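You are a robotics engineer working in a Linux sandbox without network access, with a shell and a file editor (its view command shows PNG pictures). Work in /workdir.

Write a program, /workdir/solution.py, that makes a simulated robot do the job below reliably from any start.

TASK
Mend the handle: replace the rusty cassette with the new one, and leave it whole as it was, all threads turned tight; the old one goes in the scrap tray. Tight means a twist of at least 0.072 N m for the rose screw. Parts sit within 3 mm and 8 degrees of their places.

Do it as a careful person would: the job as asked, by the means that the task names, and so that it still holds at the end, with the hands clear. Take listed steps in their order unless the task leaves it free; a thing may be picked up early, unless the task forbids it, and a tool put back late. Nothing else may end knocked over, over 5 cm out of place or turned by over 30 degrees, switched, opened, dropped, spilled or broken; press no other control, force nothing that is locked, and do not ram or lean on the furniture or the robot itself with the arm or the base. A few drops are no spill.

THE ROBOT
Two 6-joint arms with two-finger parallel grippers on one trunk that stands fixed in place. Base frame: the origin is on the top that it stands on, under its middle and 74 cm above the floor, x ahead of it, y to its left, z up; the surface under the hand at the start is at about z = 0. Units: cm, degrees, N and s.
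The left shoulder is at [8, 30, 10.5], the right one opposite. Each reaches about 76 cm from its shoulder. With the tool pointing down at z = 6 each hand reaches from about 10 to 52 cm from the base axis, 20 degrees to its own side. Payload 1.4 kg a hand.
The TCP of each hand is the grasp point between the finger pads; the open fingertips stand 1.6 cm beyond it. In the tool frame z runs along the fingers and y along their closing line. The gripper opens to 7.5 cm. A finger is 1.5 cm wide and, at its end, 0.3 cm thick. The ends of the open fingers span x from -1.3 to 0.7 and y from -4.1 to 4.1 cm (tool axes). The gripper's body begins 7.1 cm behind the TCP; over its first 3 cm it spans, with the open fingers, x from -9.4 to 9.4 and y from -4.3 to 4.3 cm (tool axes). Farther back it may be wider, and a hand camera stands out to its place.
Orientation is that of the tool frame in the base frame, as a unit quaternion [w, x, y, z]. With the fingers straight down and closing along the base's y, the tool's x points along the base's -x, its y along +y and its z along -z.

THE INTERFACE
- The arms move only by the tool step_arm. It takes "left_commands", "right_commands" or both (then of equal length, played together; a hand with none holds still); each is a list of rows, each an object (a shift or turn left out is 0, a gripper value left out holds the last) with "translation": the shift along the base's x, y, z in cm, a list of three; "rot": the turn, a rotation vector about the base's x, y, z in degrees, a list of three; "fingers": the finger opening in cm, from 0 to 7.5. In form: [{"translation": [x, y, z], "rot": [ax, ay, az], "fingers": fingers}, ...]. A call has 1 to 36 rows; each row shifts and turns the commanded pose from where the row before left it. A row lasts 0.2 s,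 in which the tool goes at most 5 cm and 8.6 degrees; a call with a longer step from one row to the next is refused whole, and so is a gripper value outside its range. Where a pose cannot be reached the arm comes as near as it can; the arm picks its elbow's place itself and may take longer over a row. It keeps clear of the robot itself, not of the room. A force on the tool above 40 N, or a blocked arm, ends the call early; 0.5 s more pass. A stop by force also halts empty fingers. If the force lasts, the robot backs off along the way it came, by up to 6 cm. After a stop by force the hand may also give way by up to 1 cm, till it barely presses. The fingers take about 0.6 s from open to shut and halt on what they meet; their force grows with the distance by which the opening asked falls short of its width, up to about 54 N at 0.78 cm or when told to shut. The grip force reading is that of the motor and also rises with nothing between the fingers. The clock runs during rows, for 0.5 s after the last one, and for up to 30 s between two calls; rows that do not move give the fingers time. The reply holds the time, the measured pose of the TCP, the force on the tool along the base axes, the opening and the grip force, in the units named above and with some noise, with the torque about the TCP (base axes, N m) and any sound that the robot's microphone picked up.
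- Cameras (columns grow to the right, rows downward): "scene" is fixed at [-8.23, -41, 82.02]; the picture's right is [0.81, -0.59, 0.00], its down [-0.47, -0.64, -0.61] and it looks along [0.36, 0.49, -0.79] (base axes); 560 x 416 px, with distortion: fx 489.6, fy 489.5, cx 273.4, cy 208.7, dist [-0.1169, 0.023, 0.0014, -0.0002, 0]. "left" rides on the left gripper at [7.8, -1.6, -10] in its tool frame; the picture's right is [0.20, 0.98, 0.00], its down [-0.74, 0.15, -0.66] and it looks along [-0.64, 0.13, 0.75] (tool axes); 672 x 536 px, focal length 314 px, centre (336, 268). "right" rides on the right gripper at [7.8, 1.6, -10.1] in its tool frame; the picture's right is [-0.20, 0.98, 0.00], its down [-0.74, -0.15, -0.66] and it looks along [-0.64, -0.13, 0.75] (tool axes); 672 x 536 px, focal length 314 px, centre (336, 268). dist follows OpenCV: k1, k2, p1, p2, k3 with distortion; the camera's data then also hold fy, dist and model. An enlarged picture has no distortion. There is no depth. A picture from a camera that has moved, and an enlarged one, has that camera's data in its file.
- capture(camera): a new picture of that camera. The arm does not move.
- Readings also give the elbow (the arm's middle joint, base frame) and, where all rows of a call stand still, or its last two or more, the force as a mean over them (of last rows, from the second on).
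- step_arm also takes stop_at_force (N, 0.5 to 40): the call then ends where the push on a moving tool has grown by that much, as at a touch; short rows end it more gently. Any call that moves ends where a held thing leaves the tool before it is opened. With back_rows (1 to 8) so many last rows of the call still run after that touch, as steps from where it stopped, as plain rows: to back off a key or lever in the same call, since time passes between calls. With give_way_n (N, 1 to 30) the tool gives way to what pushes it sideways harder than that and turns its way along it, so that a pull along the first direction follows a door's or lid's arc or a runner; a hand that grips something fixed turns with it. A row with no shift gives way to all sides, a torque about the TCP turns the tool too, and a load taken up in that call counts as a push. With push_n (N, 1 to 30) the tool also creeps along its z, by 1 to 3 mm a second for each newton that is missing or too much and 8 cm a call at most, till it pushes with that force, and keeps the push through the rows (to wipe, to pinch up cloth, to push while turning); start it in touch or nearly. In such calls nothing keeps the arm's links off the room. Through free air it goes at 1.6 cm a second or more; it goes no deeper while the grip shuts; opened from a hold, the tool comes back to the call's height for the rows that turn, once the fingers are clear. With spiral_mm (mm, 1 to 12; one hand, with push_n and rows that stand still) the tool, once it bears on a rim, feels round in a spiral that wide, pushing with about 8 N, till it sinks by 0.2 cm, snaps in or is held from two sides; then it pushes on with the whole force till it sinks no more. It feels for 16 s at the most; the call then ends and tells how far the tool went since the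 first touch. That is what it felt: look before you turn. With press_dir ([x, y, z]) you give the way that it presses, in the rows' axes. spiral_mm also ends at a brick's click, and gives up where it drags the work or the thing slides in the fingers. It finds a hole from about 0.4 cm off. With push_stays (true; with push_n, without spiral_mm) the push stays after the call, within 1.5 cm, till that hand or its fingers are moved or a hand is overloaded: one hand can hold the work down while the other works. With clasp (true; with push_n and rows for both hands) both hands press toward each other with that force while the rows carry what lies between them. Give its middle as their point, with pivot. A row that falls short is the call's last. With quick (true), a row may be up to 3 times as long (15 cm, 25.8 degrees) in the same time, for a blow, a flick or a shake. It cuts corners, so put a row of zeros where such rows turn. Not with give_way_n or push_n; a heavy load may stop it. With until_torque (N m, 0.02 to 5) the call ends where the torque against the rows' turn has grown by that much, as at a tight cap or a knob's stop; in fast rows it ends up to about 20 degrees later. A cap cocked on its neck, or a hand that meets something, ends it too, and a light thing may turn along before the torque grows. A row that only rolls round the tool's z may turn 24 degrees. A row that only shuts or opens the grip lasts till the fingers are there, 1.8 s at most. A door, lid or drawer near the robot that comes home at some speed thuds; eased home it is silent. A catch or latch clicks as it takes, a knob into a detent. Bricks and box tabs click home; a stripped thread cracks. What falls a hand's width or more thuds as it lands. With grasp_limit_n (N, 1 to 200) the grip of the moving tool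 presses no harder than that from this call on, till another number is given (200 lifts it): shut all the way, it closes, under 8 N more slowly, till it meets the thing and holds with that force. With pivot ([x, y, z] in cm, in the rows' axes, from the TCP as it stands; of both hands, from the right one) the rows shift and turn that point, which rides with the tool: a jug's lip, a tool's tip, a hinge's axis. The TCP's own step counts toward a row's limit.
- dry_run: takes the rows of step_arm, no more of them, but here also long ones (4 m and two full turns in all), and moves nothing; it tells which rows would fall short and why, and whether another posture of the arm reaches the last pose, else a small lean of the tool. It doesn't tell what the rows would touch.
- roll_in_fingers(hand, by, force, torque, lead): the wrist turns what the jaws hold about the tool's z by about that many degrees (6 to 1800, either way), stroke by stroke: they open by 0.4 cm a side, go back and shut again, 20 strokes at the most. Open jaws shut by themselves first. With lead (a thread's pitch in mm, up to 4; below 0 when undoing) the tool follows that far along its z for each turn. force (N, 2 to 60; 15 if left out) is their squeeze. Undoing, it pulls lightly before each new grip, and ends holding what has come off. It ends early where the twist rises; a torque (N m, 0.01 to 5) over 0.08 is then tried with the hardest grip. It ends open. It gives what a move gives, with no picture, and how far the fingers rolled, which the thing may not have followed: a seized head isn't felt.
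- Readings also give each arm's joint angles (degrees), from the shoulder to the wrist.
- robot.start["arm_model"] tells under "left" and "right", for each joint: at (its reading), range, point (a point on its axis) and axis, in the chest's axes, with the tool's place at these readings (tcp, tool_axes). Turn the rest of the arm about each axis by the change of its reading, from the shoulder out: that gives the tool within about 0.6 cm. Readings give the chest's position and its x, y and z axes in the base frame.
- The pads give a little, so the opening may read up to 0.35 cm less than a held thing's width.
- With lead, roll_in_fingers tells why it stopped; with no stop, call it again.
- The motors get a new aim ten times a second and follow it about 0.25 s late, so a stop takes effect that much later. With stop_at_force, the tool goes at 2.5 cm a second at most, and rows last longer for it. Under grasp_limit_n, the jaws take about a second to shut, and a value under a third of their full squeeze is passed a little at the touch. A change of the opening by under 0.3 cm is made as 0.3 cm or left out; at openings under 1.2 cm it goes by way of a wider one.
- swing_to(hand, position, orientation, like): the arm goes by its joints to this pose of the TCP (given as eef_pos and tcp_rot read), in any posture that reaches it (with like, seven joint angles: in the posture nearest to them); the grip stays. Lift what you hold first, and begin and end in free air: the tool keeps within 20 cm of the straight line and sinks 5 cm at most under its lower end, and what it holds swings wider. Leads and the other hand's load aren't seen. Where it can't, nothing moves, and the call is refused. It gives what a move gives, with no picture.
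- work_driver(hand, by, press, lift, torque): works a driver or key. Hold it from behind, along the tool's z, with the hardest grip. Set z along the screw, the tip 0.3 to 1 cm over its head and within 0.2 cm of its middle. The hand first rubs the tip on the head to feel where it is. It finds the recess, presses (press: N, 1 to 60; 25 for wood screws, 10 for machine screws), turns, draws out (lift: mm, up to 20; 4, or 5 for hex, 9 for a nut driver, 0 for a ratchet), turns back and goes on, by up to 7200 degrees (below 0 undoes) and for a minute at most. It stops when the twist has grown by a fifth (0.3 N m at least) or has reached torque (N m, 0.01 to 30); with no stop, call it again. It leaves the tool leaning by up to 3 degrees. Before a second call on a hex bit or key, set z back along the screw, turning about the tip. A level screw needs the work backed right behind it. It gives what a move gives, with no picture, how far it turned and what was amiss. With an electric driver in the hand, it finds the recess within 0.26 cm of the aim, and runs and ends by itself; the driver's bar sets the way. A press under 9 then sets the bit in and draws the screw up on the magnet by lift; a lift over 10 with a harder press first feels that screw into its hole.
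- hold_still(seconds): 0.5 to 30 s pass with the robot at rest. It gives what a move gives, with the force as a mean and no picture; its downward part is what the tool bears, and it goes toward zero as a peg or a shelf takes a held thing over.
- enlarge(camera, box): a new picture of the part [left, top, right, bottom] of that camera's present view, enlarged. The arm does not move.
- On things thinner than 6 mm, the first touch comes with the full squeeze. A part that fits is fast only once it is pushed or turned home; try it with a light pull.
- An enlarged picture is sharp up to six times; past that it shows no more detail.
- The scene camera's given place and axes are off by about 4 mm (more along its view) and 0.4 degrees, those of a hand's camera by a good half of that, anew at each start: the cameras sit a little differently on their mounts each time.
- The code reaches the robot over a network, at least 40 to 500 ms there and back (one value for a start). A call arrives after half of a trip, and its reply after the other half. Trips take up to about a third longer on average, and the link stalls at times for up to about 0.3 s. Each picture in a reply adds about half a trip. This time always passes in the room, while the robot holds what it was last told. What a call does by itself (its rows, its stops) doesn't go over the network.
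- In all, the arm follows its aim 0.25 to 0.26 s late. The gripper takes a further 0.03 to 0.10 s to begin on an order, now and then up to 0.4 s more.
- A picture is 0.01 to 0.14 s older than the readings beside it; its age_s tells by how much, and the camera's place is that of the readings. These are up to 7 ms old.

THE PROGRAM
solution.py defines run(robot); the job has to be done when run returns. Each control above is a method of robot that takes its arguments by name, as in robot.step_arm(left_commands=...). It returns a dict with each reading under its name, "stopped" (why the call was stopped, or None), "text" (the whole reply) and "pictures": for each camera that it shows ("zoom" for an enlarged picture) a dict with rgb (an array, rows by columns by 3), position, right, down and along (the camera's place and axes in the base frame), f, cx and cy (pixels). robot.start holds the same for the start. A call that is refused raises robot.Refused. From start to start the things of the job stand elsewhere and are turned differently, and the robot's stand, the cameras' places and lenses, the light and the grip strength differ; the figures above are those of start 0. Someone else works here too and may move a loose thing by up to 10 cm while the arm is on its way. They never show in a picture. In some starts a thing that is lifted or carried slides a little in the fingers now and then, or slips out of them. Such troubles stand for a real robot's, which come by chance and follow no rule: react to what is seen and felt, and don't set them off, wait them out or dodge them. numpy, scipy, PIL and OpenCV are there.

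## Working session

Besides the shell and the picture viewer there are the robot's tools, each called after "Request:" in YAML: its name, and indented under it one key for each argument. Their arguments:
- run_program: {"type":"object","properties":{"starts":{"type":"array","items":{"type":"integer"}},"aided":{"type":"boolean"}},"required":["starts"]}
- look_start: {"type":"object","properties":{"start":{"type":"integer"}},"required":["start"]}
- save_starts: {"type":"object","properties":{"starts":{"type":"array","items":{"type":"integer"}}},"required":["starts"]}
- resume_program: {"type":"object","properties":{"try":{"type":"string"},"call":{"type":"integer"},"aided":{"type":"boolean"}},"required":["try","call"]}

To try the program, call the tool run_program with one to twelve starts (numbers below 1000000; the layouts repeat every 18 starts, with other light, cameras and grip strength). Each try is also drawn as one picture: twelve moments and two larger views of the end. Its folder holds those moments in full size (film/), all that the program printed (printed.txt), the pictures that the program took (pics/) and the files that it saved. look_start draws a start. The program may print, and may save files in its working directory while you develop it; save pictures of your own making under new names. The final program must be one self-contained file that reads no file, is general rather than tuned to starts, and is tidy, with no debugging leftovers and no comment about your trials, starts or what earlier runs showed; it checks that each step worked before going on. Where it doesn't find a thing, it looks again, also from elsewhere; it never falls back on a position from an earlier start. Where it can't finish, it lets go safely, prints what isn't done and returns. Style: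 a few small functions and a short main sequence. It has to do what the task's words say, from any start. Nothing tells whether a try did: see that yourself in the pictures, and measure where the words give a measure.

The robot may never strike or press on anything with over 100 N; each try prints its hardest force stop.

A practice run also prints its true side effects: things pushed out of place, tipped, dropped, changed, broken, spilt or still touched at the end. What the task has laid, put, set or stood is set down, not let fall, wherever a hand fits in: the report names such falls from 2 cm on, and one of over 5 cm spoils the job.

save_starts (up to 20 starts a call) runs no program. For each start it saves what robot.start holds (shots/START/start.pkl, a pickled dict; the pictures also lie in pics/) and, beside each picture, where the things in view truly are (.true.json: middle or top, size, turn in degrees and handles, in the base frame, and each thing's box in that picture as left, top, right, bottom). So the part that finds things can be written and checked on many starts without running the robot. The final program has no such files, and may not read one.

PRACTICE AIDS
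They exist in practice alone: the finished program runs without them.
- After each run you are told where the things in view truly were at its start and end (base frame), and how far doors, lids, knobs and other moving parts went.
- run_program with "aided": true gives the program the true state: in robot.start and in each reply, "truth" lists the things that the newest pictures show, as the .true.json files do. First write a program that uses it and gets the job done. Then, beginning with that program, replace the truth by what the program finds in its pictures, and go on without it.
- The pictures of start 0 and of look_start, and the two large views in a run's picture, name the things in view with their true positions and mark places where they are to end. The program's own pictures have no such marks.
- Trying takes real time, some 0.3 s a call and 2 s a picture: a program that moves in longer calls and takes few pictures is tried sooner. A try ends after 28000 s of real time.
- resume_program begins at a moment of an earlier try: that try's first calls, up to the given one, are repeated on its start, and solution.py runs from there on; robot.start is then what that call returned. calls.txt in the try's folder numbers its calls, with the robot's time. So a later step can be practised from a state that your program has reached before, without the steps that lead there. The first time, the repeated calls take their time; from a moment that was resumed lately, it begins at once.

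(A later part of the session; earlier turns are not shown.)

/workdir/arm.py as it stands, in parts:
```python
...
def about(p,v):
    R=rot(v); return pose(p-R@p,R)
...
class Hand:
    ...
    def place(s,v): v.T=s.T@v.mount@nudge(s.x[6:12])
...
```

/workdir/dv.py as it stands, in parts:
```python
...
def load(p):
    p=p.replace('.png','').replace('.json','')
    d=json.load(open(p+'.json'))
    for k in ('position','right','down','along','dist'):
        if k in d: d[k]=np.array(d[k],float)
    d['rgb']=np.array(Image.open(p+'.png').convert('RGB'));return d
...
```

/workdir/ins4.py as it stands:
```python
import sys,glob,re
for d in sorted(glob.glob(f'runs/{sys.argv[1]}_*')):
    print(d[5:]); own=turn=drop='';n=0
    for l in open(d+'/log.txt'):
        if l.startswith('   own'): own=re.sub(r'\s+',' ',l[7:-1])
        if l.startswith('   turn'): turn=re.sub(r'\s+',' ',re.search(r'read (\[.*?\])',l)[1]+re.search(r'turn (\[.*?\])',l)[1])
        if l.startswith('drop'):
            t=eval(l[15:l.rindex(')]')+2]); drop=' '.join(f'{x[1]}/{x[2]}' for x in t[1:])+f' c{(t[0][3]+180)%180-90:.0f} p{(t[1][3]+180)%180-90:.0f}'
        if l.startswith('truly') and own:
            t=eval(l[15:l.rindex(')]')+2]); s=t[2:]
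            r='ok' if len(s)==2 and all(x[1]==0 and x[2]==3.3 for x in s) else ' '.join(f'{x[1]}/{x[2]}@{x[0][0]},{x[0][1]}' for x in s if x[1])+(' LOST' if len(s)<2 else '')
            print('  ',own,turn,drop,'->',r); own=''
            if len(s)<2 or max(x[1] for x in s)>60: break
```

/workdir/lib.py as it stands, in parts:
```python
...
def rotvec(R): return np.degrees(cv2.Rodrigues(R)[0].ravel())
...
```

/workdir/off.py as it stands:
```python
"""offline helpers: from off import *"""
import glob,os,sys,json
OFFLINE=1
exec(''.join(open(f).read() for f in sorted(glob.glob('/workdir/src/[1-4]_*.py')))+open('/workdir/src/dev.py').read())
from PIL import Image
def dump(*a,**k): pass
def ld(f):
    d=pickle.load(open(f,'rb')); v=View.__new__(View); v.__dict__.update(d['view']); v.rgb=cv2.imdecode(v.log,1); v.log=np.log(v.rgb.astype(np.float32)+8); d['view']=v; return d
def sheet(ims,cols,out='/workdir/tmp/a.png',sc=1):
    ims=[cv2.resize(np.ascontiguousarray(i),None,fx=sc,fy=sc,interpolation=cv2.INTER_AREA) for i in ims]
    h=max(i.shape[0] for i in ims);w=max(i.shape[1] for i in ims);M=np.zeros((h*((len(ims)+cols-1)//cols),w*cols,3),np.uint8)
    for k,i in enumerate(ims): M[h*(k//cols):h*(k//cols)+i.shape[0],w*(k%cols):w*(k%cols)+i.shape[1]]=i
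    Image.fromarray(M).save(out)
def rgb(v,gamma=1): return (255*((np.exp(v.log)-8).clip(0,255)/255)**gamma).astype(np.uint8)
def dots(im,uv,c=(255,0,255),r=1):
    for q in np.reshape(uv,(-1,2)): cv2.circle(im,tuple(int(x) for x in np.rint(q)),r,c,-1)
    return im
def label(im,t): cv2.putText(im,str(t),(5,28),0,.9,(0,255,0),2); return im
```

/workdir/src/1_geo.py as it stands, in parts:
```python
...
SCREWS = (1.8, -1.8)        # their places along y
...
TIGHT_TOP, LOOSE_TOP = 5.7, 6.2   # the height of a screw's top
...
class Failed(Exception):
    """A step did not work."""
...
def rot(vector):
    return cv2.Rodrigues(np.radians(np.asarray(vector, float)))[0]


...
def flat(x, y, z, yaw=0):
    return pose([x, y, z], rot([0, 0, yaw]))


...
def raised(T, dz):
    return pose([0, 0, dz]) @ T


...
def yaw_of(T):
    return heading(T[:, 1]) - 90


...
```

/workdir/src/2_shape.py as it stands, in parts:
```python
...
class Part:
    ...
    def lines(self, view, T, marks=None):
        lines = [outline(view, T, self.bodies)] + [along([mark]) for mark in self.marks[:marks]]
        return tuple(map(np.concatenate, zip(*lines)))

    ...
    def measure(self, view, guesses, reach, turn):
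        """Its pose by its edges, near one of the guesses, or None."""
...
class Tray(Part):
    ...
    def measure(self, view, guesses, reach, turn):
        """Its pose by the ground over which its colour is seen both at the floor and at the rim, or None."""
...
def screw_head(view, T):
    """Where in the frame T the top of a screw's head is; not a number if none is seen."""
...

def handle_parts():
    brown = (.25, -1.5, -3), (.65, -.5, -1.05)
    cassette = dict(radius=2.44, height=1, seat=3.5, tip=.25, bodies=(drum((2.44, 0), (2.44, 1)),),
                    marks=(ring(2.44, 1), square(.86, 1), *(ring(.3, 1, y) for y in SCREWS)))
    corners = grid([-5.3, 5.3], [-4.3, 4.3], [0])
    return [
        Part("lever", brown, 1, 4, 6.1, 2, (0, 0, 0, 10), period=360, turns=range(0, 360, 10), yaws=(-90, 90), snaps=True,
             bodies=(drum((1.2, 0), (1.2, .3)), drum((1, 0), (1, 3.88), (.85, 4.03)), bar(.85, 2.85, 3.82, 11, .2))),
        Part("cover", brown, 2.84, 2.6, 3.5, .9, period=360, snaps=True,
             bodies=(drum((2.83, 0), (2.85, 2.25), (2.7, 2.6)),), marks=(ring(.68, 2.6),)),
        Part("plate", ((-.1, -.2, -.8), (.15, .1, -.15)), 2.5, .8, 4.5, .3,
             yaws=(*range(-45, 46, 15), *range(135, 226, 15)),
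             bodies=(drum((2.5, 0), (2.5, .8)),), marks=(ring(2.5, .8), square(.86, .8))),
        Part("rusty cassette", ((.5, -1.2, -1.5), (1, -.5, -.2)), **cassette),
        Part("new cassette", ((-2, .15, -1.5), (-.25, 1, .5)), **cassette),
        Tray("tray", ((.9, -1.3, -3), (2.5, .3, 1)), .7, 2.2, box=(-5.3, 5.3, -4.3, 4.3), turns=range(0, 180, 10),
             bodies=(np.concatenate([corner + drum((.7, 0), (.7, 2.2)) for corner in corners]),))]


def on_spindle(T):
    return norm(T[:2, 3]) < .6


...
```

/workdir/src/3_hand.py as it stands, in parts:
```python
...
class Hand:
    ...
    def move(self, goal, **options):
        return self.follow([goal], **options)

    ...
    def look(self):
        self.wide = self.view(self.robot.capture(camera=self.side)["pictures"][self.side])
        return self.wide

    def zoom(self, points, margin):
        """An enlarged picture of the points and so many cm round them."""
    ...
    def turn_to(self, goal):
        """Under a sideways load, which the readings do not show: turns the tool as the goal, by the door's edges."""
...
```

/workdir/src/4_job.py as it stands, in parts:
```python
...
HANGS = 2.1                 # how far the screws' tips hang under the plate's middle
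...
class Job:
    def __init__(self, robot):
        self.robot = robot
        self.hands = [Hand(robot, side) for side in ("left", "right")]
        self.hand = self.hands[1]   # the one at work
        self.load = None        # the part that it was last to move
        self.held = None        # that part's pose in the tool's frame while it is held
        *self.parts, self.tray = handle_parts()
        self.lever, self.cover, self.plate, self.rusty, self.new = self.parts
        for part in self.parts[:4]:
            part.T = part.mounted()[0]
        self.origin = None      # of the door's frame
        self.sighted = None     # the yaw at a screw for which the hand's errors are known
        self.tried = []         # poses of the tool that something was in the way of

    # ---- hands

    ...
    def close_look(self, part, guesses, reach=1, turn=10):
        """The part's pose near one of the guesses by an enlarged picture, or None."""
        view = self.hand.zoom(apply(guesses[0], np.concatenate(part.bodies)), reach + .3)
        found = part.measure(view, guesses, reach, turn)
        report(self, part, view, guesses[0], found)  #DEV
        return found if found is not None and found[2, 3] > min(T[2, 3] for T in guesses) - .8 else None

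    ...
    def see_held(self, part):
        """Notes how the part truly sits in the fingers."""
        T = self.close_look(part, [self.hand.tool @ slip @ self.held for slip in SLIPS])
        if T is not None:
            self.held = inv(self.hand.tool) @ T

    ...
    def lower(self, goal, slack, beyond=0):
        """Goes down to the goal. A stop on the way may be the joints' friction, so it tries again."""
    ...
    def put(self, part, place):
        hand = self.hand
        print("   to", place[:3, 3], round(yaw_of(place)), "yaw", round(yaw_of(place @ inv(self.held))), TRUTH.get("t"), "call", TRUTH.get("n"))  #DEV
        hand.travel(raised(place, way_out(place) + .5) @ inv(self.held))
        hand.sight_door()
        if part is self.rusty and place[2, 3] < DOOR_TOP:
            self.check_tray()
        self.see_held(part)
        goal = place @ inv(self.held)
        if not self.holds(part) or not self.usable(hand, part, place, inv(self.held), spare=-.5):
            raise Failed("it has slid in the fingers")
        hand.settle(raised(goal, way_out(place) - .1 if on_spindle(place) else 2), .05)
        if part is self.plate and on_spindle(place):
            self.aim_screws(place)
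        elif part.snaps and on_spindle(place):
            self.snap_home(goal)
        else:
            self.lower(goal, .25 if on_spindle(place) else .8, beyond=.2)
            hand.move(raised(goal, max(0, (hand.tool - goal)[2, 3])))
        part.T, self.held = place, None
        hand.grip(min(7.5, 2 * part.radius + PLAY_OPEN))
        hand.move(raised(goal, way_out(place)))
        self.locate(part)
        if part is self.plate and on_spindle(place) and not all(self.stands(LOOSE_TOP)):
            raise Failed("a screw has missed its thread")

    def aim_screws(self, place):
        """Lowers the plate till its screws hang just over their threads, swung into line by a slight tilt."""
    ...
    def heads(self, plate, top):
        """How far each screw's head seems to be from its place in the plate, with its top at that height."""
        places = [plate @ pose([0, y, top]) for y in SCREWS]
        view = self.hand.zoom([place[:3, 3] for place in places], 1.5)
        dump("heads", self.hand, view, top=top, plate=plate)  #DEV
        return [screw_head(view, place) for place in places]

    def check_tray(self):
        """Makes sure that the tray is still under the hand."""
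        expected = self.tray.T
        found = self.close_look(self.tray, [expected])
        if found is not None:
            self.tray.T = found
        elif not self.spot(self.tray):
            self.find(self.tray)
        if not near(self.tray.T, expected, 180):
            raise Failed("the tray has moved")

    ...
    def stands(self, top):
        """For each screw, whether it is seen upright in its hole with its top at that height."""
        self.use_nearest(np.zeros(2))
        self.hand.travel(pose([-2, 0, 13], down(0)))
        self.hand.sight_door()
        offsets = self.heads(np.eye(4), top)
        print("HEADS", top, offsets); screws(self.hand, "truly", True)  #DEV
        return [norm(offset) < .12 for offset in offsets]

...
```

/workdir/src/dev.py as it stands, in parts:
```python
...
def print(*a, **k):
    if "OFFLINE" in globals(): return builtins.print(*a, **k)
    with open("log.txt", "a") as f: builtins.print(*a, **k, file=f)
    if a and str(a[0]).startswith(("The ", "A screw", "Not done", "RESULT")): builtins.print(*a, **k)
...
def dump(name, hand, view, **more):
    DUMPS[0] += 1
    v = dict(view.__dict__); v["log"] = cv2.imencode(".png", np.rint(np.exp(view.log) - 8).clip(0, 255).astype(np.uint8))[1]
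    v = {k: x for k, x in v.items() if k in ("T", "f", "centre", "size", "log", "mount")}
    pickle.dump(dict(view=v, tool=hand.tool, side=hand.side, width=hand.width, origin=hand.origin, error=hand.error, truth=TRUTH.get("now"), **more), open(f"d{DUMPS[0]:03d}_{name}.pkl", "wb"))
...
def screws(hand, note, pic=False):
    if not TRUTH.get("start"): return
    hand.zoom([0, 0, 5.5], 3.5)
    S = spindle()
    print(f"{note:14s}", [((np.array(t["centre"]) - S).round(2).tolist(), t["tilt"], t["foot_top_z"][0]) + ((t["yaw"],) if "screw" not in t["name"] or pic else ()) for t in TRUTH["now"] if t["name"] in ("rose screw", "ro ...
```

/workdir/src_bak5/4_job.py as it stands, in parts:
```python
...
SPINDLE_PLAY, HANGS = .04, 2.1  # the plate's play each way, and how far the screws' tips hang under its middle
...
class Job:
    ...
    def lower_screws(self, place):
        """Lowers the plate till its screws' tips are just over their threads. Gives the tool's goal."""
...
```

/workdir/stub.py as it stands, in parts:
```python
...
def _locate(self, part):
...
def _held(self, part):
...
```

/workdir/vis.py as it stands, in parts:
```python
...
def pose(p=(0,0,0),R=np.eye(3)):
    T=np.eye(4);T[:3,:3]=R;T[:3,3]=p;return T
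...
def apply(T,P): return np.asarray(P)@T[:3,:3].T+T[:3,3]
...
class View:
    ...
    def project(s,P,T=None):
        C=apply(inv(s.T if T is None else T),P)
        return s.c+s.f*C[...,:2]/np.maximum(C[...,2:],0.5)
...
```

```bash
cd /workdir; diff src_bak5/4_job.py src/4_job.py; diff src_bak5/3_hand.py src/3_hand.py; python3 ins4.py 054 | cut -c1-170 | head -70
```

```text
15c15,16
< SPINDLE_PLAY, HANGS = .04, 2.1  # the plate's play each way, and how far the screws' tips hang under its middle
---
> HANGS = 2.1                 # how far the screws' tips hang under the plate's middle
> SLIDE = 1.1                 # the plate slides so far by itself, as screws that are pushed into their threads spring out
266c267
<                     if (laid or not part.snaps) and any(near(part.T, place, part.period) for place in places()):
---
>                     if (laid or part in (self.rusty, self.new)) and any(near(part.T, T, part.period) for T in places()):
323a325,326
>         if part is self.plate:
>             hand.move(raised(goal, 1), speed=.25, stop_at_force=15)
358,360c361,362
<             goal = self.lower_screws(place)
<         self.lower(goal, .25 if on_spindle(place) and not part.snaps else .8, beyond=.2)
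<         if part.snaps and on_spindle(place):
---
>             self.aim_screws(place)
>         elif part.snaps and on_spindle(place):
362a365
>             self.lower(goal, .25 if on_spindle(place) else .8, beyond=.2)
367a371,372
>         if part is self.plate and on_spindle(place) and not all(self.stands(LOOSE_TOP)):
>             raise Failed("a screw has missed its thread")
369,386c374,375
<     def line_up_screws(self, place):
<         """The plate's pose at which its screws' tips meet their threads, and the way to push it.
< 
<         Pushed against a corner of the spindle it has no play, and a slight tilt swings the tips into line.
<         """
<         first, second = self.heads(self.hand.tool @ self.held, TIGHT_TOP - self.plate.seat)
<         if not norm(first - second) < .5:
<             raise Failed("its screws do not hang right")
<         yaw = np.clip(np.degrees((first - second)[0] / np.ptp(SCREWS)), -5, 5)
<         off = place[:3, :3] @ (first + second) / 2
<         push = -np.sign(off) * [1, 1, 0]
<         corner = push * SPINDLE_PLAY * (1 - abs(yaw) / 6)
<         print("   own", first[:2], second[:2], "yaw", round(yaw, 1), "corner", corner[:2])  #DEV
<         x, y, _ = np.clip(np.degrees((corner + off) / HANGS), -3, 3)
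<         return pose(corner) @ about(place[:3, 3] + [0, 0, .4], [-y, x, 0]) @ place @ flat(0, 0, 0, yaw), push
< 
<     def lower_screws(self, place):
<         """Lowers the plate till its screws' tips are just over their threads. Gives the tool's goal."""
---
>     def aim_screws(self, place):
>         """Lowers the plate till its screws hang just over their threads, swung into line by a slight tilt."""
388,392c377,385
<         plate, push = self.line_up_screws(place)
<         goal = pose(.25 * push) @ plate @ inv(self.held)
<         self.lower(raised(plate @ inv(self.held), 2.8), .3)
<         for height in (2.2, 1.7, 1.2):
<             self.lower(raised(goal, height), .3)
---
>         first, second = self.heads(hand.tool @ self.held, TIGHT_TOP - self.plate.seat)
>         print("   own", first[:2], second[:2])  #DEV
>         if norm(first - second) < .5:
>             yaw = np.clip(np.degrees((first - second)[0] / np.ptp(SCREWS)), -4, 4)
>             x, y, _ = np.clip(np.degrees(place[:3, :3] @ (first + second) / 2 / HANGS), -3, 3)
>             place = about(place[:3, 3] + [0, 0, .4], [-y, x, 0]) @ place @ flat(0, 0, 0, yaw)
>         for height in (2.2, SLIDE):
>             goal = raised(place, height) @ inv(self.held)
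>             self.lower(goal, .25)
394c387
<         return goal
---
>         screws(hand, "drop", True)  #DEV
417a411
>         self.lower(goal, .8, beyond=.2)
508,533d501
<     def stand_up(self, y, shift):
<         """Rights a leaning screw with a light grip, and stirs its tip down into the thread."""
<         yaws = self.choose_stroke(y)
<         hand, yaw = self.hand, square_on(yaws)
<         top = pose([shift, 0, 0]) @ at_screw(y, yaw, self.feel_plate(y, yaw) + .45)
<         hand.settle(top, .05)
<         hand.step([{"fingers": 0}, {}, {}], grasp_limit_n=6)
<         print("   light grip", hand.width, hand.force, (hand.tool - top)[:3, 3]); screws(hand, "gripped")  #DEV
<         circle = ring(.1, 0, count=8)
<         way = np.r_[circle, circle, [[0, 0, 0]]] - np.outer(np.linspace(0, .35, 17), [0, 0, 1])
<         hand.follow([pose(step) @ top for step in way], stop_at_force=10)
<         print("   stirred", hand.width, hand.force, (hand.tool - top)[:3, 3]); screws(hand, "stirred")  #DEV
<         hand.step([{"fingers": NARROW}, {}], grasp_limit_n=200)
<         hand.grip(WIDE)
<         hand.follow([hand.within_reach(at_screw(y, yaw, z)) for z in (7, 10)], stop_at_force=15)
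< 
<     @retried
<     def start_screws(self):
<         """Sees to it that both screws stand upright in their threads."""
<         for shift in (0, 0, .1, -.1, 0):
<             leaning = [y for y, upright in zip(SCREWS, self.stands(LOOSE_TOP)) if not upright]
<             if not leaning:
<                 return
<             self.stand_up(leaning[0], shift)
<         raise Failed("it does not stand up")
< 
591d558
<         ("stand the screws in their threads", job.start_screws),
054_start200
   [0.06 0.03] [0.03 0. ] [-0.01 0.12 0.06][ 0. -0.46 -0.09] 2/5.5 2/3.9 2/3.9 c0 p1 -> ok
   [-0.13 -0.02] [-0.07 -0.02] [-0. 0.1 0.21][0.23 0.22 0. ] 3/5.5 3/4.0 3/3.9 c-1 p-1 -> 12/3.4@-0.1,-1.8
   [0.03 0. ] [ 0.08 -0.01] [ 0.05 -0.08 0.02][-0.27 0.03 0.02] 2/5.5 2/3.9 2/3.9 c-1 p-1 -> ok
   [-0.05 0.01] [-0.04 0.03] [ 0. -0.02 0.22][ 0.14 -0.08 -0.04] 1/5.7 1/4.0 1/4.1 c-1 p0 -> 10/3.2@0.2,1.8
   [-0.13 -0.01] [-0.07 -0.02] [ 0.03 -0.05 0.09][-0.14 -0. -0. ] 3/5.5 3/3.9 3/3.9 c0 p-1 -> ok
   [-0.04 -0.01] [-0.02 0. ] [-0. 0.03 0.11][-0.09 0.24 0.01] 1/5.6 1/4.0 1/4.0 c0 p0 -> ok
   [-0.09 0.01] [-0.06 0.02] [ 0.09 -0.02 -0.03][-0.04 0.38 0.27] 2/5.4 2/3.8 2/3.8 c0 p0 -> ok
054_start201
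   [-0. -0.02] [-0.03 -0.07] [0.09 0.02 0.08][-0.09 0.11 -0.06] 1/5.6 1/4.0 1/4.0 c0 p0 -> ok
   [ 0.01 -0.02] [-0.03 -0.01] [ 0.06 -0.01 0.03][-0.02 0.19 -0.31] 1/5.6 1/3.9 1/3.9 c1 p1 -> ok
   [0.02 0.06] [0.02 0.08] [-0.06 -0.04 -0.05][ 0.05 0.18 -0. ] 2/5.4 2/3.7 2/3.9 c1 p0 -> 10/3.2@0.2,1.8
   [ 0.18 -0.06] [-0.08 0.08] [0.03 0. 0.03][-0.04 -0.04 -0.41] 1/5.5 1/3.8 1/3.8 c1 p4 -> ok
   [ 0.09 -0.02] [-0.14 -0.01] [0.05 0.04 0.07][-0.06 0.17 -0.12] 0/5.5 0/3.8 0/3.8 c1 p4 -> ok
054_start202
   [-0.01 -0.07] [-0. -0.11] [0.09 0.03 0.14][-0.14 -0.03 -0.12] 2/5.6 2/4.0 2/3.9 c0 p0 -> 84/3.1@2.2,-3.0
054_start203
   [0.02 0.01] [ 0.07 -0.07] [ 0.04 -0.09 0.06][-0.07 0.02 -0.08] 1/5.6 1/4.0 1/4.0 c0 p-1 -> 13/3.4@-0.1,-1.9
   [0.07 0.01] [0.12 0.13] [0.01 0.01 0.2 ][ 0.05 -0.09 0.1 ] 3/5.6 3/4.0 3/4.1 c0 p-1 -> 14/3.3@-0.2,1.9
   [-0.23 0.1 ] [-0.06 -0.02] [-0.04 0.05 0.04][-0.17 0.14 0.11] 3/5.5 3/3.9 3/3.9 c0 p-3 -> ok
   [0.03 0.01] [-0.02 0.01] [-0.01 0.01 0.04][-0.08 0.15 -0.22] 0/5.6 0/3.9 0/3.9 c0 p1 -> ok
   [0.02 0.03] [-0.03 0.03] [-0.03 0.08 0.09][-0.08 0.18 -0.15] 1/5.7 1/4.0 1/4.0 c0 p1 -> ok
   [0.08 0. ] [-0.12 -0.01] [-0.01 0.06 0.09][-0.18 0.2 -0.08] 0/5.6 0/3.9 0/3.9 c0 p0 -> ok
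   [-0. -0.03] [-0. -0.02] [-0.07 0.03 -0.04][-0.11 0.18 -0.13] 1/5.5 1/3.9 1/3.8 c0 p0 -> ok
054_start204
   [-0.02 0.03] [-0.03 -0.03] [-0.02 0.09 0.08][ 0.05 -0.21 -0.05] 1/5.5 1/3.8 1/3.8 c0 p0 -> ok
   [-0.07 -0.03] [-0.07 -0.02] [-0.04 0.05 0.07][-0.31 0.47 0.11] 2/5.5 2/3.9 2/3.9 c0 p0 -> ok
   [-0.03 -0.02] [-0.03 -0.01] [ 0.07 0.02 -0.04][ 0.04 0.1 -0.25] 1/5.5 1/3.9 1/3.8 c0 p0 -> ok
   [-0.03 -0.02] [0.07 0. ] [0.04 0.04 0.05][ 0.04 -0.27 0.29] 1/5.6 1/4.0 1/3.9 c0 p-2 -> ok
   [-0.01 -0.07] [-0.01 -0.06] [ 0.03 -0.01 -0.01][-0.09 0.3 0.24] 2/5.5 2/4.0 2/3.8 c0 p0 -> 15/3.4@-0.1,-1.8
   [-0.03 0.04] [-0.22 -0.05] [0. 0.1 0.08][ 0.07 -0.11 -0.22] 3/5.5 3/3.9 3/3.9 c0 p3 -> 11/3.4@0.2,1.8 84/-0.4@14.0,1.0
054_start205
   [-0.08 0.05] [-0.1 0.03] [0.02 0.03 0.07][-0.13 -0.4 -0.27] 3/5.3 3/3.8 3/3.8 c0 p0 -> 10/3.2@-0.2,-1.7
   [ 0.27 -0.12] [ 0.07 -0.03] [-0. 0.08 0.11][-0.26 0.14 0.47] 4/5.4 4/4.0 4/3.8 c0 p3 -> 16/3.3@0.2,-1.8 44/4.4@-0.8,1.9
   [-0.28 0.12] [nan nan] [0.03 0.04 0.13][ 0.25 -0.09 -0.1 ] 0/5.7 0/4.0 46/5.5 c1 p0 -> 44/4.3@-0.6,2.1
   [-0.04 0.03] [nan nan] [-0.04 0.08 0.03][ 0. 0.13 -0.04] 0/5.6 0/3.9 43/5.4 c1 p0 -> 38/4.2@-0.5,2.1
054_start206
   [-0.04 0.07] [-0.03 0.08] [-0.01 0.05 -0.01][ 0.28 0.4 -0.05] 2/5.4 2/3.7 2/3.8 c0 p0 -> ok
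   [ 0.02 -0.06] [-0.05 -0.07] [0.06 0.01 0.07][-0.06 0.17 -0.03] 2/5.6 2/4.0 2/3.9 c0 p2 -> ok
   [0.03 0.02] [-0.04 0.03] [-0.06 0.07 0.16][-0.13 0.02 -0.47] 1/5.7 1/4.0 1/4.1 c0 p1 -> ok
   [-0.02 0.03] [-0.07 0.03] [-0.1 0.02 -0.04][ 0.05 0.3 -0.18] 2/5.5 2/3.8 2/3.9 c0 p1 -> ok
   [-0.07 -0.07] [-0.07 -0.04] [-0.01 0.03 0.08][-0.06 -0.11 0.11] 2/5.5 2/4.0 2/3.9 c0 p0 -> 13/3.3@0.2,-1.7
   [-0.12 0.01] [ 0.18 -0.02] [-0.01 0.02 0.06][ 0.03 0.07 -0.03] 1/5.7 1/4.0 1/4.0 c-1 p-4 -> ok
054_start207
   [-0.06 0.04] [-0.06 0.02] [0.02 0. 0.08][ 0.07 0.06 -0.09] 2/5.6 2/4.0 2/4.0 c0 p0 -> ok
   [-0.01 0.03] [-0.01 0.03] [ 0.06 -0.04 0.17][-0.23 0.17 -0.05] 1/5.6 1/3.9 1/4.0 c0 p0 -> ok
   [ 0.07 -0.01] [ 0.04 -0.02] [-0.03 0.07 -0.05][-0.17 0.13 -0.17] 2/5.5 2/3.8 2/3.8 c0 p1 -> ok
   [-0.25 0.03] [0.24 0.03] [ 0.09 -0.08 0.13][-0.4 0.35 0.12] 1/5.6 1/3.9 1/4.0 c0 p-4 -> 14/3.4@0.1,-1.7
   [-0.23 0. ] [0.07 0. ] [0.05 0.02 0.04][ 0.16 0.05 -0.19] 2/5.4 2/3.8 2/3.8 c-1 p-3 -> 15/3.4@-0.1,-1.9
   [0.28 0.08] [0.06 0.02] [0.01 0.04 0.25][-0.02 0.06 0.05] 3/5.7 3/4.1 3/4.1 c0 p3 -> 14/3.3@0.2,1.8
   [-0.06 0.03] [-0.25 0.03] [0.02 0.01 0.2 ][ 0.15 0.16 -0.33] 3/5.5 3/3.9 3/4.0 c0 p3 -> 13/3.4@0.1,-1.9
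   [-0.24 0.08] [0.1 0.03] [ 0.05 -0.02 0. ][-0.3 0.17 0.14] 2/5.3 2/3.7 2/3.8 c0 p-4 -> ok
   [0.02 0.06] [-0.01 0. ] [0.03 0.01 0.14][ 0.06 0.09 -0.23] 1/5.7 1/4.0 1/4.0 c0 p0 -> 9/3.2@0.2,-1.7
   [-0.23 -0.12] [0.06 0.03] [ 0.11 -0.03 0.02][ 0.15 -0.1 0.01] 2/5.5 2/3.9 2/3.8 c0 p-4 -> 14/3.3@-0.2,-1.9
   [ 0.27 -0.02] [ 0.09 -0.01] [-0.02 0.1 0.1 ][-0.11 0.35 0.32] 3/5.4 3/3.9 3/3.8 c0 p3 -> 16/3.3@0.2,-1.7 18/3.3@-0.2,1.8
   [-0.23 -0.04] [ 0.27 -0.01] [0.04 0.07 0.12][-0.03 0.05 -0.1 ] 0/5.7 0/4.0 1/4.0 c-1 p0 -> 16/3.4@-0.1,-1.9 15/3.3@0.1,1.9
   [ 0.25 -0.07] [-0.2 -0.11] [0.05 0.03 0.08][-0.22 -0.15 0.06] 3/5.4 3/3.9 3/3.7 c-1 p4 -> ok
054_start208
   [-0.01 -0.02] [-0. -0.07] [ 0.04 -0. 0.05][ 0.15 -0.27 0.05] 1/5.5 1/3.9 1/3.8 c0 p0 -> ok
   [0.04 0.06] [0.02 0.06] [ 0.02 -0.01 -0.04][-0.29 0.42 -0.18] 2/5.4 2/3.8 2/3.9 c0 p1 -> 16/3.3@0.2,-1.8
   [0.02 0.12] [-0.03 -0.01] [0.09 0.06 0.05][ 0.13 -0.05 -0.34] 2/5.5 2/3.8 2/3.9 c-1 p1 -> ok
   [-0.05 0.01] [0.11 0.02] [ 0.02 -0.07 0.15][-0.38 0.51 -0.07] 1/5.6 1/4.0 1/4.0 c-3 p-3 -> ok
   [0.07 0.01] [0.01 0.03] [-0.03 0.04 0.09][ 0.14 0.4 -0.1 ] 1/5.6 1/3.9 1/3.9 c-3 p1 -> ok
   [ 0.03 -0.02] [ 0.02 -0.02] [-0. 0.03 -0.04][-0.37 0.48 -0.2 ] 1/5.4 1/3.8 1/3.7 c-3 p0 -> ok
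054_start209
   [-0.03 -0.01] [-0.03 -0.04] [ 0.1 0. -0.1][-0.12 0.26 0.01] 1/5.4 1/3.8 1/3.7 c0 p0 -> ok
   [-0.01 0.03] [-0.01 0.04] [0.01 0.01 0.24][ 0.23 -0.29 0.18] 1/5.6 1/3.9 1/4.0 c0 p0 -> ok
   [-0.08 -0.02] [ 0.05 -0.02] [ 0.11 -0.05 0.08][-0.38 -0.19 -0.1 ] 1/5.6 1/4.0 1/3.9 c0 p-2 -> ok
   [-0.08 -0.01] [0.07 0. ] [ 0.01 -0.02 -0. ][ 0.17 -0.14 0.43] 0/5.6 0/3.9 0/3.9 c0 p-3 -> ok
   [0.05 0.04] [0.01 0.03] [-0.05 0.01 0.09][0.16 0.04 0.01] 1/5.7 1/4.0 1/4.1 c0 p1 -> ok
```

```bash
cd /workdir; cat > t13.py <<'E'
from off import *
rows=[]
for run in sorted(glob.glob('runs/054_*')+glob.glob('runs/038_*')+glob.glob('runs/035_*')):
    n=0
    for f in sorted(glob.glob(f'{run}/d*_locate.pkl')):
        d=pickle.load(open(f,'rb'))
        if d['part']!='plate' or d['found'] is None: continue
        T=d['found']
        if not(on_spindle(T) and T[2,3]<4.8): continue
        yaw=yaw_of(d['tool']); R=rot([0,0,-yaw])
        n_=R@T[:3,2]
        p=R@(T[:3,3]-[0,0,4.5])
        rows.append([np.degrees(n_[0]),np.degrees(n_[1]),*p]); n+=1
        if n==1: print(run[5:],np.array(rows[-1]))
rows=np.array(rows); print(len(rows),np.median(rows,0),rows.std(0),1.48*np.median(abs(rows-np.median(rows,0)),0))
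E
OMP_NUM_THREADS=1 python3 t13.py
```

```text
035_start110 [ 0.17 -0.09 -0.01  0.01  0.06]
035_start118 [ 0.16 -0.08  0.01 -0.    0.04]
035_start120 [ 0.43 -0.06  0.03  0.03  0.03]
035_start121 [-0.05  0.09  0.02  0.03  0.06]
035_start122 [ 0.01 -0.12 -0.03 -0.    0.03]
035_start124 [ 0.23  0.04  0.03 -0.01  0.01]
035_start125 [ 0.24 -0.17 -0.01  0.02  0.04]
035_start126 [ 0.15 -0.1   0.01 -0.    0.03]
035_start127 [ 0.2  -0.13  0.04 -0.03  0.04]
035_start130 [ 0.02  0.   -0.02  0.04  0.07]
035_start133 [ 0.08 -0.02  0.   -0.01  0.03]
038_start112 [-0.04  0.11 -0.    0.05  0.07]
038_start115 [ 0.08 -0.16 -0.02 -0.02  0.03]
038_start116 [ 0.07 -0.25 -0.03 -0.05  0.07]
038_start118 [ 0.13 -0.11 -0.01  0.    0.04]
038_start119 [ 0.2   0.06 -0.    0.01  0.04]
038_start121 [ 0.01 -0.05  0.01  0.02  0.05]
038_start122 [-0.01 -0.02  0.    0.01  0.02]
038_start125 [ 0.21 -0.13 -0.    0.    0.05]
038_start126 [ 0.15 -0.11  0.   -0.    0.04]
038_start127 [ 0.22 -0.12  0.04 -0.03  0.05]
054_start200 [ 0.22 -0.11 -0.   -0.    0.05]
054_start201 [ 0.09 -0.13 -0.01  0.    0.05]
054_start202 [ 0.02 -0.04 -0.02 -0.    0.05]
054_start203 [ 0.22 -0.05  0.01  0.    0.04]
054_start204 [ 0.18 -0.1   0.02  0.02  0.01]
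054_start205 [ 0.15 -0.09  0.01  0.    0.04]
054_start206 [ 0.02 -0.37  0.03 -0.05  0.06]
054_start207 [ 0.1   0.07 -0.03  0.02  0.05]
054_start208 [ 0.19 -0.1  -0.    0.    0.06]
054_start209 [ 0.19  0.13 -0.    0.01  0.06]
054_start210 [ 0.22  0.01  0.01 -0.    0.05]
054_start211 [ 0.06 -0.11 -0.02  0.04  0.05]
308 [ 0.13 -0.1   0.01 -0.    0.03] [0.1  0.08 0.04 0.04 0.03] [0.08 0.06 0.04 0.03 0.03]
```

```bash
cd /workdir; cat > t14.py <<'E'
from off import *
ims=[]
for f in sys.argv[1:]:
    d=ld(glob.glob(f)[0]); v=d['view']; im=rgb(v,.8).copy(); T=d.get('found')
    if T is not None:
        pl=handle_parts()[2]
        dots(im,v.project(apply(T,pl.lines(v,T)[0]))[::2],r=0)
    ims.append(im)
sheet(ims,2)
E
OMP_NUM_THREADS=1 python3 t14.py runs/054_start200/d050* runs/054_start200/d051* runs/054_start203/d028* runs/054_start203/d031*; ls runs/054_start200/d05[0-5]*
```

```text
runs/054_start200/d050_held.pkl
runs/054_start200/d051_heads.pkl
runs/054_start200/d052_turn.pkl
runs/054_start200/d053_turn.pkl
runs/054_start200/d054_locate.pkl
runs/054_start200/d055_heads.pkl
```

View /workdir/tmp/a.png

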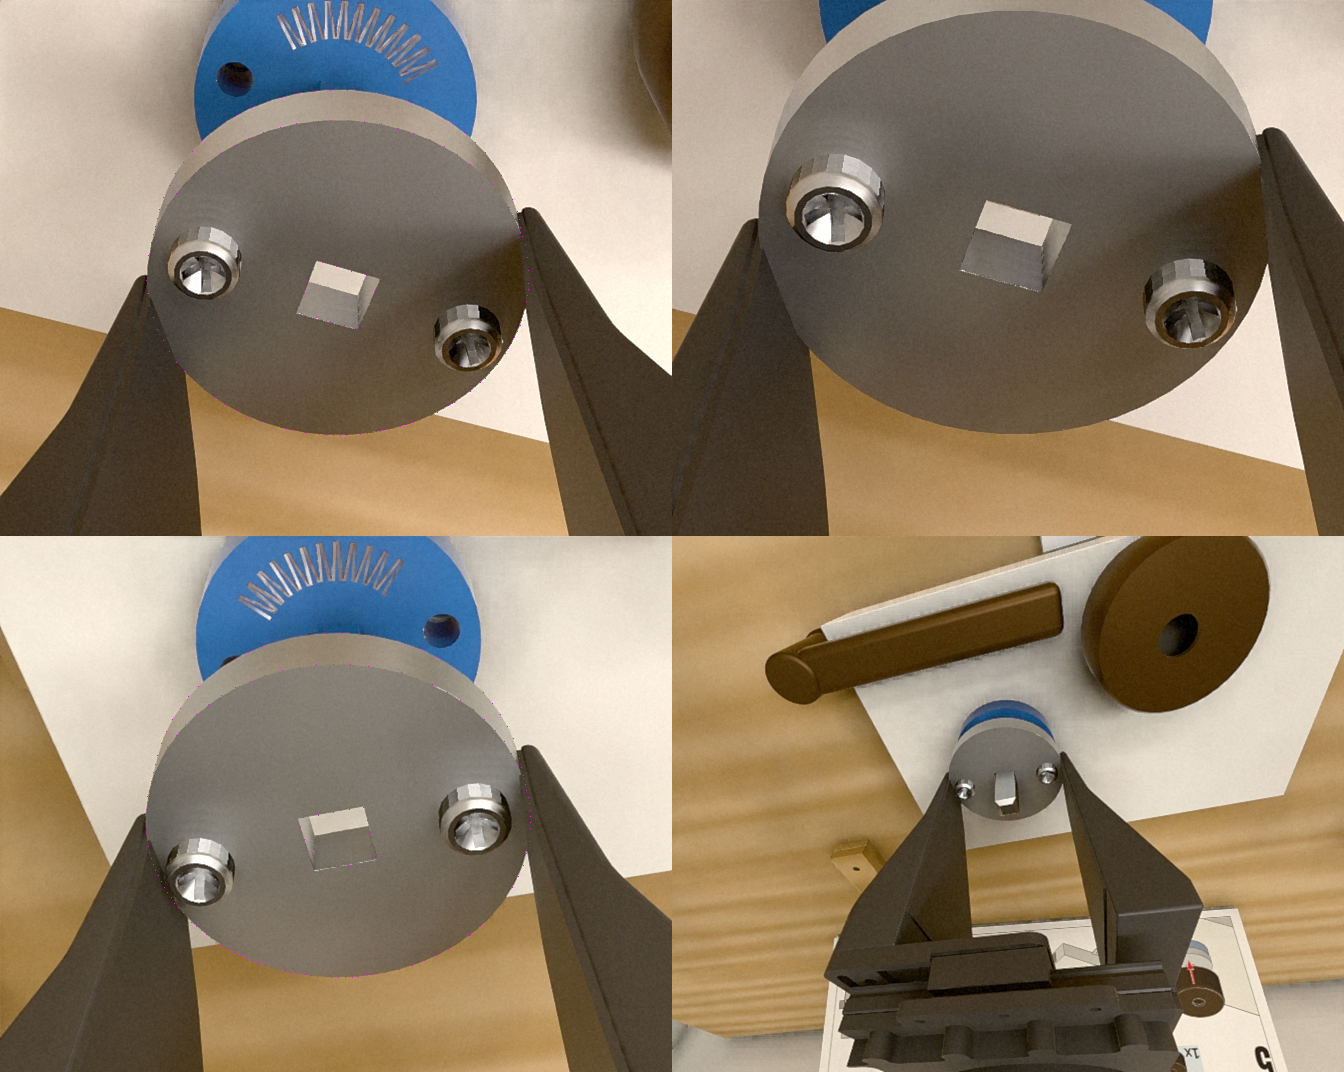

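```bash
cd /workdir; cat > t15.py <<'E'
from off import *
pl=handle_parts()[2]
for run in sys.argv[1:]:
    print(run); n=0; prev=None
    for f in sorted(glob.glob(f'{run}/d*_heads.pkl')+glob.glob(f'{run}/d*_held.pkl')):
        d=ld(f); v=d['view']
        if 'held' in f: prev=d; continue
        if abs(d['top']-1.2)>.01: continue
        T0=d['plate']; T=pl.measure(v,[T0],.3,6)
        o0=np.array([screw_head(v,T0@pose([0,y,1.2])) for y in SCREWS])[:,:2]
        o=np.array([screw_head(v,T@pose([0,y,1.2])) for y in SCREWS])[:,:2]
        P=prev['found']; op=np.array([screw_head(prev['view'],P@pose([0,y,1.2])) for y in SCREWS])[:,:2]
        D=inv(T0)@T
        print('  ',os.path.basename(f)[:4],D[:3,3],rotvec(D[:3,:3]),'online',o0.ravel(),'refit',o.ravel(),'held',op.ravel())
        n+=1
        if n>2: break
E
OMP_NUM_THREADS=1 python3 t15.py runs/054_start20[0-7]; cat runs/054_start200/pics/$(ls runs/054_start200/pics | grep json | sed -n 30p) | head -c 900
```

```text
runs/054_start200
   d051 [ 0.04 -0.01  0.02] [0.02 0.04 0.12] online [0.06 0.03 0.03 0.  ] refit [ 0.01  0.04 -0.03  0.01] held [ 0.01  0.03 -0.02  0.01]
   d058 [-0.07 -0.    0.  ] [0.03 0.01 0.16] online [-0.13 -0.02 -0.07 -0.02] refit [-0.06 -0.02 -0.   -0.01] held [-0.06 -0.02  0.02 -0.02]
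   d067 [0.04 0.03 0.01] [-0.05 -0.1  -0.03] online [ 0.03  0.    0.08 -0.01] refit [-0.01 -0.03  0.04 -0.03] held [-0.01 -0.04  0.04 -0.03]
runs/054_start201
   d044 [-0.   -0.03  0.01] [-0.02  0.03  0.09] online [-0.   -0.02 -0.03 -0.07] refit [-0.    0.01 -0.03 -0.04] held [-0.    0.01 -0.03 -0.03]
   d051 [ 0.01 -0.    0.  ] [ 0.04  0.   -0.02] online [ 0.01 -0.02 -0.03 -0.01] refit [-0.01 -0.01 -0.04 -0.01] held [-0.01 -0.01 -0.04 -0.01]
   d058 [ 0.06  0.04 -0.02] [-0.06  0.04  0.26] online [0.02 0.06 0.02 0.08] refit [-0.02  0.03 -0.04  0.04] held [-0.03  0.03 -0.03  0.05]
runs/054_start202
   d035 [ 0.02 -0.    0.01] [ 0.02  0.14 -0.34] online [-0.01 -0.07 -0.   -0.11] refit [-0.05 -0.07 -0.02 -0.1 ] held [-0.04 -0.06 -0.03 -0.1 ]
   d044 [0.   0.02 0.04] [-0.03  0.08  0.11] online [-0.03  0.07   nan   nan] refit [-0.06  0.03   nan   nan] held [-0.06  0.03   nan   nan]
   d053 [ 0.    0.04 -0.02] [-0.02  0.16  0.01] online [0.22 0.09  nan  nan] refit [0.23 0.07  nan  nan] held [0.22 0.07  nan  nan]
runs/054_start203
   d029 [0.02 0.03 0.03] [-0.03 -0.04 -0.18] online [ 0.02  0.01  0.07 -0.07] refit [-0.03 -0.02  0.04 -0.09] held [-0.02 -0.02  0.04 -0.07]
   d038 [ 0.02  0.01 -0.  ] [0.13 0.03 0.1 ] online [0.07 0.01 0.12 0.13] refit [ 0.04 -0.01  0.1   0.12] held [0.04 0.   0.1  0.12]
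   d047 [ 0.02  0.02 -0.02] [-0.08  0.12  0.06] online [-0.23  0.1  -0.06 -0.02] refit [-0.23  0.09 -0.07 -0.03] held [-0.24  0.08 -0.05 -0.02]
runs/054_start204
   d028 [ 0.02 -0.   -0.03] [ 0.01 -0.07  0.16] online [-0.02  0.03 -0.03 -0.03] refit [-0.02  0.03 -0.04 -0.04] held [-0.02  0.03 -0.03 -0.04]
   d035 [-0.03 -0.04 -0.01] [-0.17  0.15  0.06] online [-0.07 -0.03 -0.07 -0.02] refit [-0.03  0.   -0.03  0.01] held [-0.03  0.01 -0.02  0.01]
   d042 [ 0.    0.01 -0.02] [ 0.01 -0.    0.02] online [-0.03 -0.02 -0.03 -0.01] refit [-0.02 -0.03 -0.02 -0.02] held [-0.01 -0.03 -0.01 -0.02]
runs/054_start205
   d031 [-0.04  0.01  0.04] [-0.   -0.15 -0.03] online [-0.08  0.05 -0.1   0.03] refit [-0.02  0.01 -0.04  0.01] held [-0.03  0.02 -0.04  0.01]
   d040 [ 0.01  0.   -0.02] [-0.02 -0.02 -0.29] online [ 0.24 -0.08  0.04  0.01] refit [ 0.22 -0.07  0.03  0.02] held [ 0.22 -0.07  0.02  0.02]
   d043 [ 0.02 -0.04 -0.03] [ 0.11 -0.14 -0.22] online [ 0.27 -0.12  0.07 -0.03] refit [ 0.22 -0.07  0.03  0.02] held [ 0.23 -0.07  0.03  0.02]
runs/054_start206
   d030 [0.   0.02 0.  ] [-0.04 -0.08  0.01] online [-0.04  0.07 -0.03  0.08] refit [-0.04  0.04 -0.02  0.06] held [-0.05  0.04 -0.02  0.06]
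   d037 [-0.02 -0.03  0.03] [-0.06 -0.06  0.18] online [ 0.02 -0.06 -0.05 -0.07] refit [ 0.02 -0.03 -0.07 -0.02] held [ 0.02 -0.03 -0.06 -0.02]
   d044 [0.01 0.03 0.  ] [-0.02  0.08 -0.07] online [ 0.03  0.02 -0.04  0.03] refit [ 0.01 -0.02 -0.06 -0.01] held [ 0.02 -0.01 -0.06 -0.01]
runs/054_start207
   d036 [-0.01  0.    0.02] [ 0.06  0.03 -0.17] online [-0.06  0.04 -0.06  0.02] refit [-0.03  0.02 -0.03  0.01] held [-0.03  0.03 -0.03  0.01]
   d043 [0.02 0.02 0.01] [-0.11  0.08  0.15] online [-0.01  0.03 -0.01  0.03] refit [-0.03  0.02 -0.04  0.02] held [-0.03  0.02 -0.02 -0.01]
   d050 [ 0.01 -0.02  0.04] [0.09 0.01 0.44] online [ 0.07 -0.01  0.04 -0.02] refit [ 0.05  0.02 -0.01  0.03] held [0.03 0.03 0.01 0.03]
{"position": [22.28, -19.84, 19.15], "right": [-0.5533, 0.833, 0.0017], "down": [0.6179, 0.4091, 0.6714], "along": [0.5586, 0.3725, -0.7412], "f": 314.2, "cx": 336.0, "cy": 268.0, "age_s": 0.097}
```

```bash
cd /workdir; cp -r src src_bak6
python3 - <<'E'
s=open('src/4_job.py').read()
s=s.replace('''HANGS = 2.1                 # how far the screws' tips hang under the plate's middle
SLIDE = 1.1                 # the plate slides so far by itself, as screws that are pushed into their threads spring out
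''','''SPINDLE_PLAY, HANGS = .04, 2.1  # the plate's play each way, and how far the screws' tips hang under its middle
''')
s=s.replace('''        view = self.hand.zoom(apply(guesses[0], np.concatenate(part.bodies)), reach + .3)
        found = part.measure(view, guesses, reach, turn)
''','''        self.view = view = self.hand.zoom(apply(guesses[0], np.concatenate(part.bodies)), reach + .3)
        found = part.measure(view, guesses, reach, turn)
''')
s=s.replace('''        self.tried = []         # poses of the tool that something was in the way of
''','''        self.tried = []         # poses of the tool that something was in the way of
        self.view = None        # the last close look
''')
a=s.index('    def aim_screws'); b=s.index('    def check_tray')
s=s[:a]+'''    def lower_screws(self, place):
        """Lowers the plate till its screws are in their threads. Gives the tool's goal.

        Pushed against a corner of the spindle it has no play, and a slight turn swings the tips into line.
        """
        hand, push = self.hand, None
        self.lower(raised(place, 3) @ inv(self.held), .3)
        for height in (2.2, 1.6, 1.1):
            self.see_held(self.plate)
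            first, second = screw_heads(self.view, hand.tool @ self.held, TIGHT_TOP - self.plate.seat)
            if not norm(first - second) < .7:
                raise Failed("its screws do not hang right")
            yaw, off = np.clip(np.degrees((first - second)[0] / np.ptp(SCREWS)), -5, 5), place[:3, :3] @ (first + second) / 2
            push = -np.sign(off) * [1, 1, 0] if push is None else push
            x, y, _ = np.clip(np.degrees((off + push * SPINDLE_PLAY * (1 - abs(yaw) / 6)) / HANGS), -3, 3)
            print("   own", first[:2], second[:2], "yaw", round(yaw, 1), "push", push[:2], "tilt", np.r_[-y, x])  #DEV
            goal = pose(.3 * push) @ about(place[:3, 3] + [0, 0, .4], [-y, x, 0]) @ place @ flat(0, 0, 0, yaw) @ inv(self.held)
            self.lower(raised(goal, height), .3)
            hand.turn_to(goal)
        self.close_look(self.plate, [hand.tool @ self.held]); dump("last", hand, hand.look(), goal=goal, held=self.held, push=push); screws(hand, "drop", True)  #DEV
        hand.move(raised(goal, .15), speed=1)
        dump("down", hand, hand.look(), goal=goal, held=self.held, push=push)  #DEV
        return goal

'''+s[b:]
s=s.replace('''        if part is self.plate and on_spindle(place):
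            self.aim_screws(place)
        elif part.snaps and on_spindle(place):
''','''        if part is self.plate and on_spindle(place):
            goal = self.lower_screws(place)
        if part.snaps and on_spindle(place):
''')
s=s.replace('''        offsets = self.heads(np.eye(4), top)
''','''        view = self.hand.zoom([[0, y, top] for y in SCREWS], 1.5)
        dump("heads", self.hand, view, top=top, plate=np.eye(4))  #DEV
        offsets = screw_heads(view, np.eye(4), top)
''')
open('src/4_job.py','w').write(s)
s=open('src/2_shape.py').read()
s=s.replace('''def handle_parts():''','''def screw_heads(view, T, top):
    """How far each screw's head seems to be from its place in the frame T, with its top at that height."""
    return [screw_head(view, T @ pose([0, y, top])) for y in SCREWS]


def handle_parts():''')
open('src/2_shape.py','w').write(s)
E
grep -n "def put" -A32 src/4_job.py; grep -n "new cassette" runs/054_start209/log.txt | head; grep -n "stop:" runs/054_start209/log.txt | head -20
```

```text
348:    def put(self, part, place):
349-        hand = self.hand
350-        print("   to", place[:3, 3], round(yaw_of(place)), "yaw", round(yaw_of(place @ inv(self.held))), TRUTH.get("t"), "call", TRUTH.get("n"))  #DEV
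351-        hand.travel(raised(place, way_out(place) + .5) @ inv(self.held))
352-        hand.sight_door()
353-        if part is self.rusty and place[2, 3] < DOOR_TOP:
354-            self.check_tray()
355-        self.see_held(part)
356-        goal = place @ inv(self.held)
357-        if not self.holds(part) or not self.usable(hand, part, place, inv(self.held), spare=-.5):
358-            raise Failed("it has slid in the fingers")
359-        hand.settle(raised(goal, way_out(place) - .1 if on_spindle(place) else 2), .05)
360-        if part is self.plate and on_spindle(place):
361-            goal = self.lower_screws(place)
362-        if part.snaps and on_spindle(place):
363-            self.snap_home(goal)
364-        else:
365-            self.lower(goal, .25 if on_spindle(place) else .8, beyond=.2)
366-            hand.move(raised(goal, max(0, (hand.tool - goal)[2, 3])))
367-        part.T, self.held = place, None
368-        hand.grip(min(7.5, 2 * part.radius + PLAY_OPEN))
369-        hand.move(raised(goal, way_out(place)))
370-        self.locate(part)
371-        if part is self.plate and on_spindle(place) and not all(self.stands(LOOSE_TOP)):
372-            raise Failed("a screw has missed its thread")
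373-
374-    def lower_screws(self, place):
375-        """Lowers the plate till its screws are in their threads. Gives the tool's goal.
376-
377-        Pushed against a corner of the spindle it has no play, and a slight turn swings the tips into line.
378-        """
379-        hand, push = self.hand, None
380-        self.lower(raised(place, 3) @ inv(self.held), .3)
17:   see new cassette [ -9.25 -13.4    0.  ] 0 -> [0.02 0.21 0.15] [ 0.2  0.3 33.3] 0.98 | err [-0.   0.   0.1] 0 
140:PLAN new cassette right yaw 48 lean 0 594.5 call 295
142:   see new cassette [ -9.23 -13.19   0.15] 33 -> None 0.45 | err None [([9.3, -15.6, 0.5], 129.0, 0)]
143:The new cassette: it is not where it was.
145:   see new cassette [ -9.23 -13.19   0.15] 33 -> None 0.45 | err None [([9.3, -15.6, 0.5], 129.0, 0)]
146:   see new cassette [0.  0.  3.5] 0 -> None 0.45 | err None [([9.3, -15.6, 0.5], 129.0, 0)]
147:   see new cassette [-18.7  -13.05   0.  ] 33 -> None 0.45 | err None [([9.3, -15.6, 0.5], 129.0, 0)]
149:   see new cassette [ -9.23 -13.19   0.15] 33 -> None 0.45 | err None [([9.3, -15.6, 0.5], 129.0, 0)]
150:   see new cassette [0.  0.  3.5] 0 -> None 0.45 | err None [([9.3, -15.6, 0.5], 129.0, 0)]
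151:   see new cassette [-18.35 -13.05   0.  ] 33 -> [-0.34 -0.08  0.21] [0.8 0.9 6.2] 0.52 | err [ 0.  -0.   0.2] 1 
50:   stop: stopped in row 5 (right hand): the force on the tool changed by as much as was a [0.02 1.73 7.17]
75:   stop: stopped in row 7 (left hand): the force on the tool changed by as much as was as [ 0.09 -1.82  7.13]
113:   stop: stopped in row 7 (left hand): the force on the tool changed by as much as was as [-6.54 14.62  5.58]
122:   stop: stopped in row 6 (left hand): the held thing left the tool; the commanded pose i [-0.08 -0.03  9.49]
153:   stop: stopped in row 9 (right hand): the force on the tool passed its limit at 46 N (t [-18.45 -13.48   6.49]
158:   stop: stopped in row 5 (right hand): the force on the tool passed its limit at 50 N (t [-18.67 -13.01   5.84]
163:   stop: stopped in row 5 (right hand): the force on the tool passed its limit at 45 N (t [-18.71 -13.28   5.86]
168:   stop: stopped in row 5 (right hand): the force on the tool passed its limit at 43 N (t [-18.59 -13.07   5.89]
175:   stop: stopped in row 2 (right hand): the force on the tool passed its limit at 61 N (t [-18.63 -13.02   5.51]
176:   stop: stopped in row 2 (right hand): the force on the tool passed its limit at 54 N (t [-18.8  -13.09   5.53]
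177:   stop: stopped in row 2 (right hand): the force on the tool passed its limit at 47 N (t [-18.74 -13.13   5.44]
178:   stop: stopped in row 2 (right hand): the force on the tool passed its limit at 52 N (t [-18.78 -13.12   5.41]
179:   stop: stopped in row 2 (right hand): the force on the tool changed by as much as was a [-18.75 -13.11   5.44]
181:   stop: stopped in row 2 (right hand): the force on the tool changed by as much as was a [-18.77 -13.09   5.45]
183:   stop: stopped in row 2 (right hand): the force on the tool changed by as much as was a [-18.79 -13.03   5.5 ]
265:   stop: stopped in row 6 (right hand): the force on the tool changed by as much as was a [0.04 0.16 6.88]
286:   stop: stopped in row 5 (right hand): the force on the tool changed by as much as was a [0.12 0.08 6.96]
304:   stop: stopped in row 5 (right hand): the force on the tool changed by as much as was a [0.12 1.7  7.12]
321:  | back [-0.01 -0.02  0.09] [0.7 1.2 0.1]   stop: stopped in row 7 (right hand): the torque grew by the amount asked; the commande [0.12 1.9  7.25]
323:  | back [-0.05 -0.03 -0.22] [-0.2  1.6 -0.2]   stop: stopped in row 12 (right hand): the held thing left the tool; the commanded pose [-0.02  1.74  7.44]
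```

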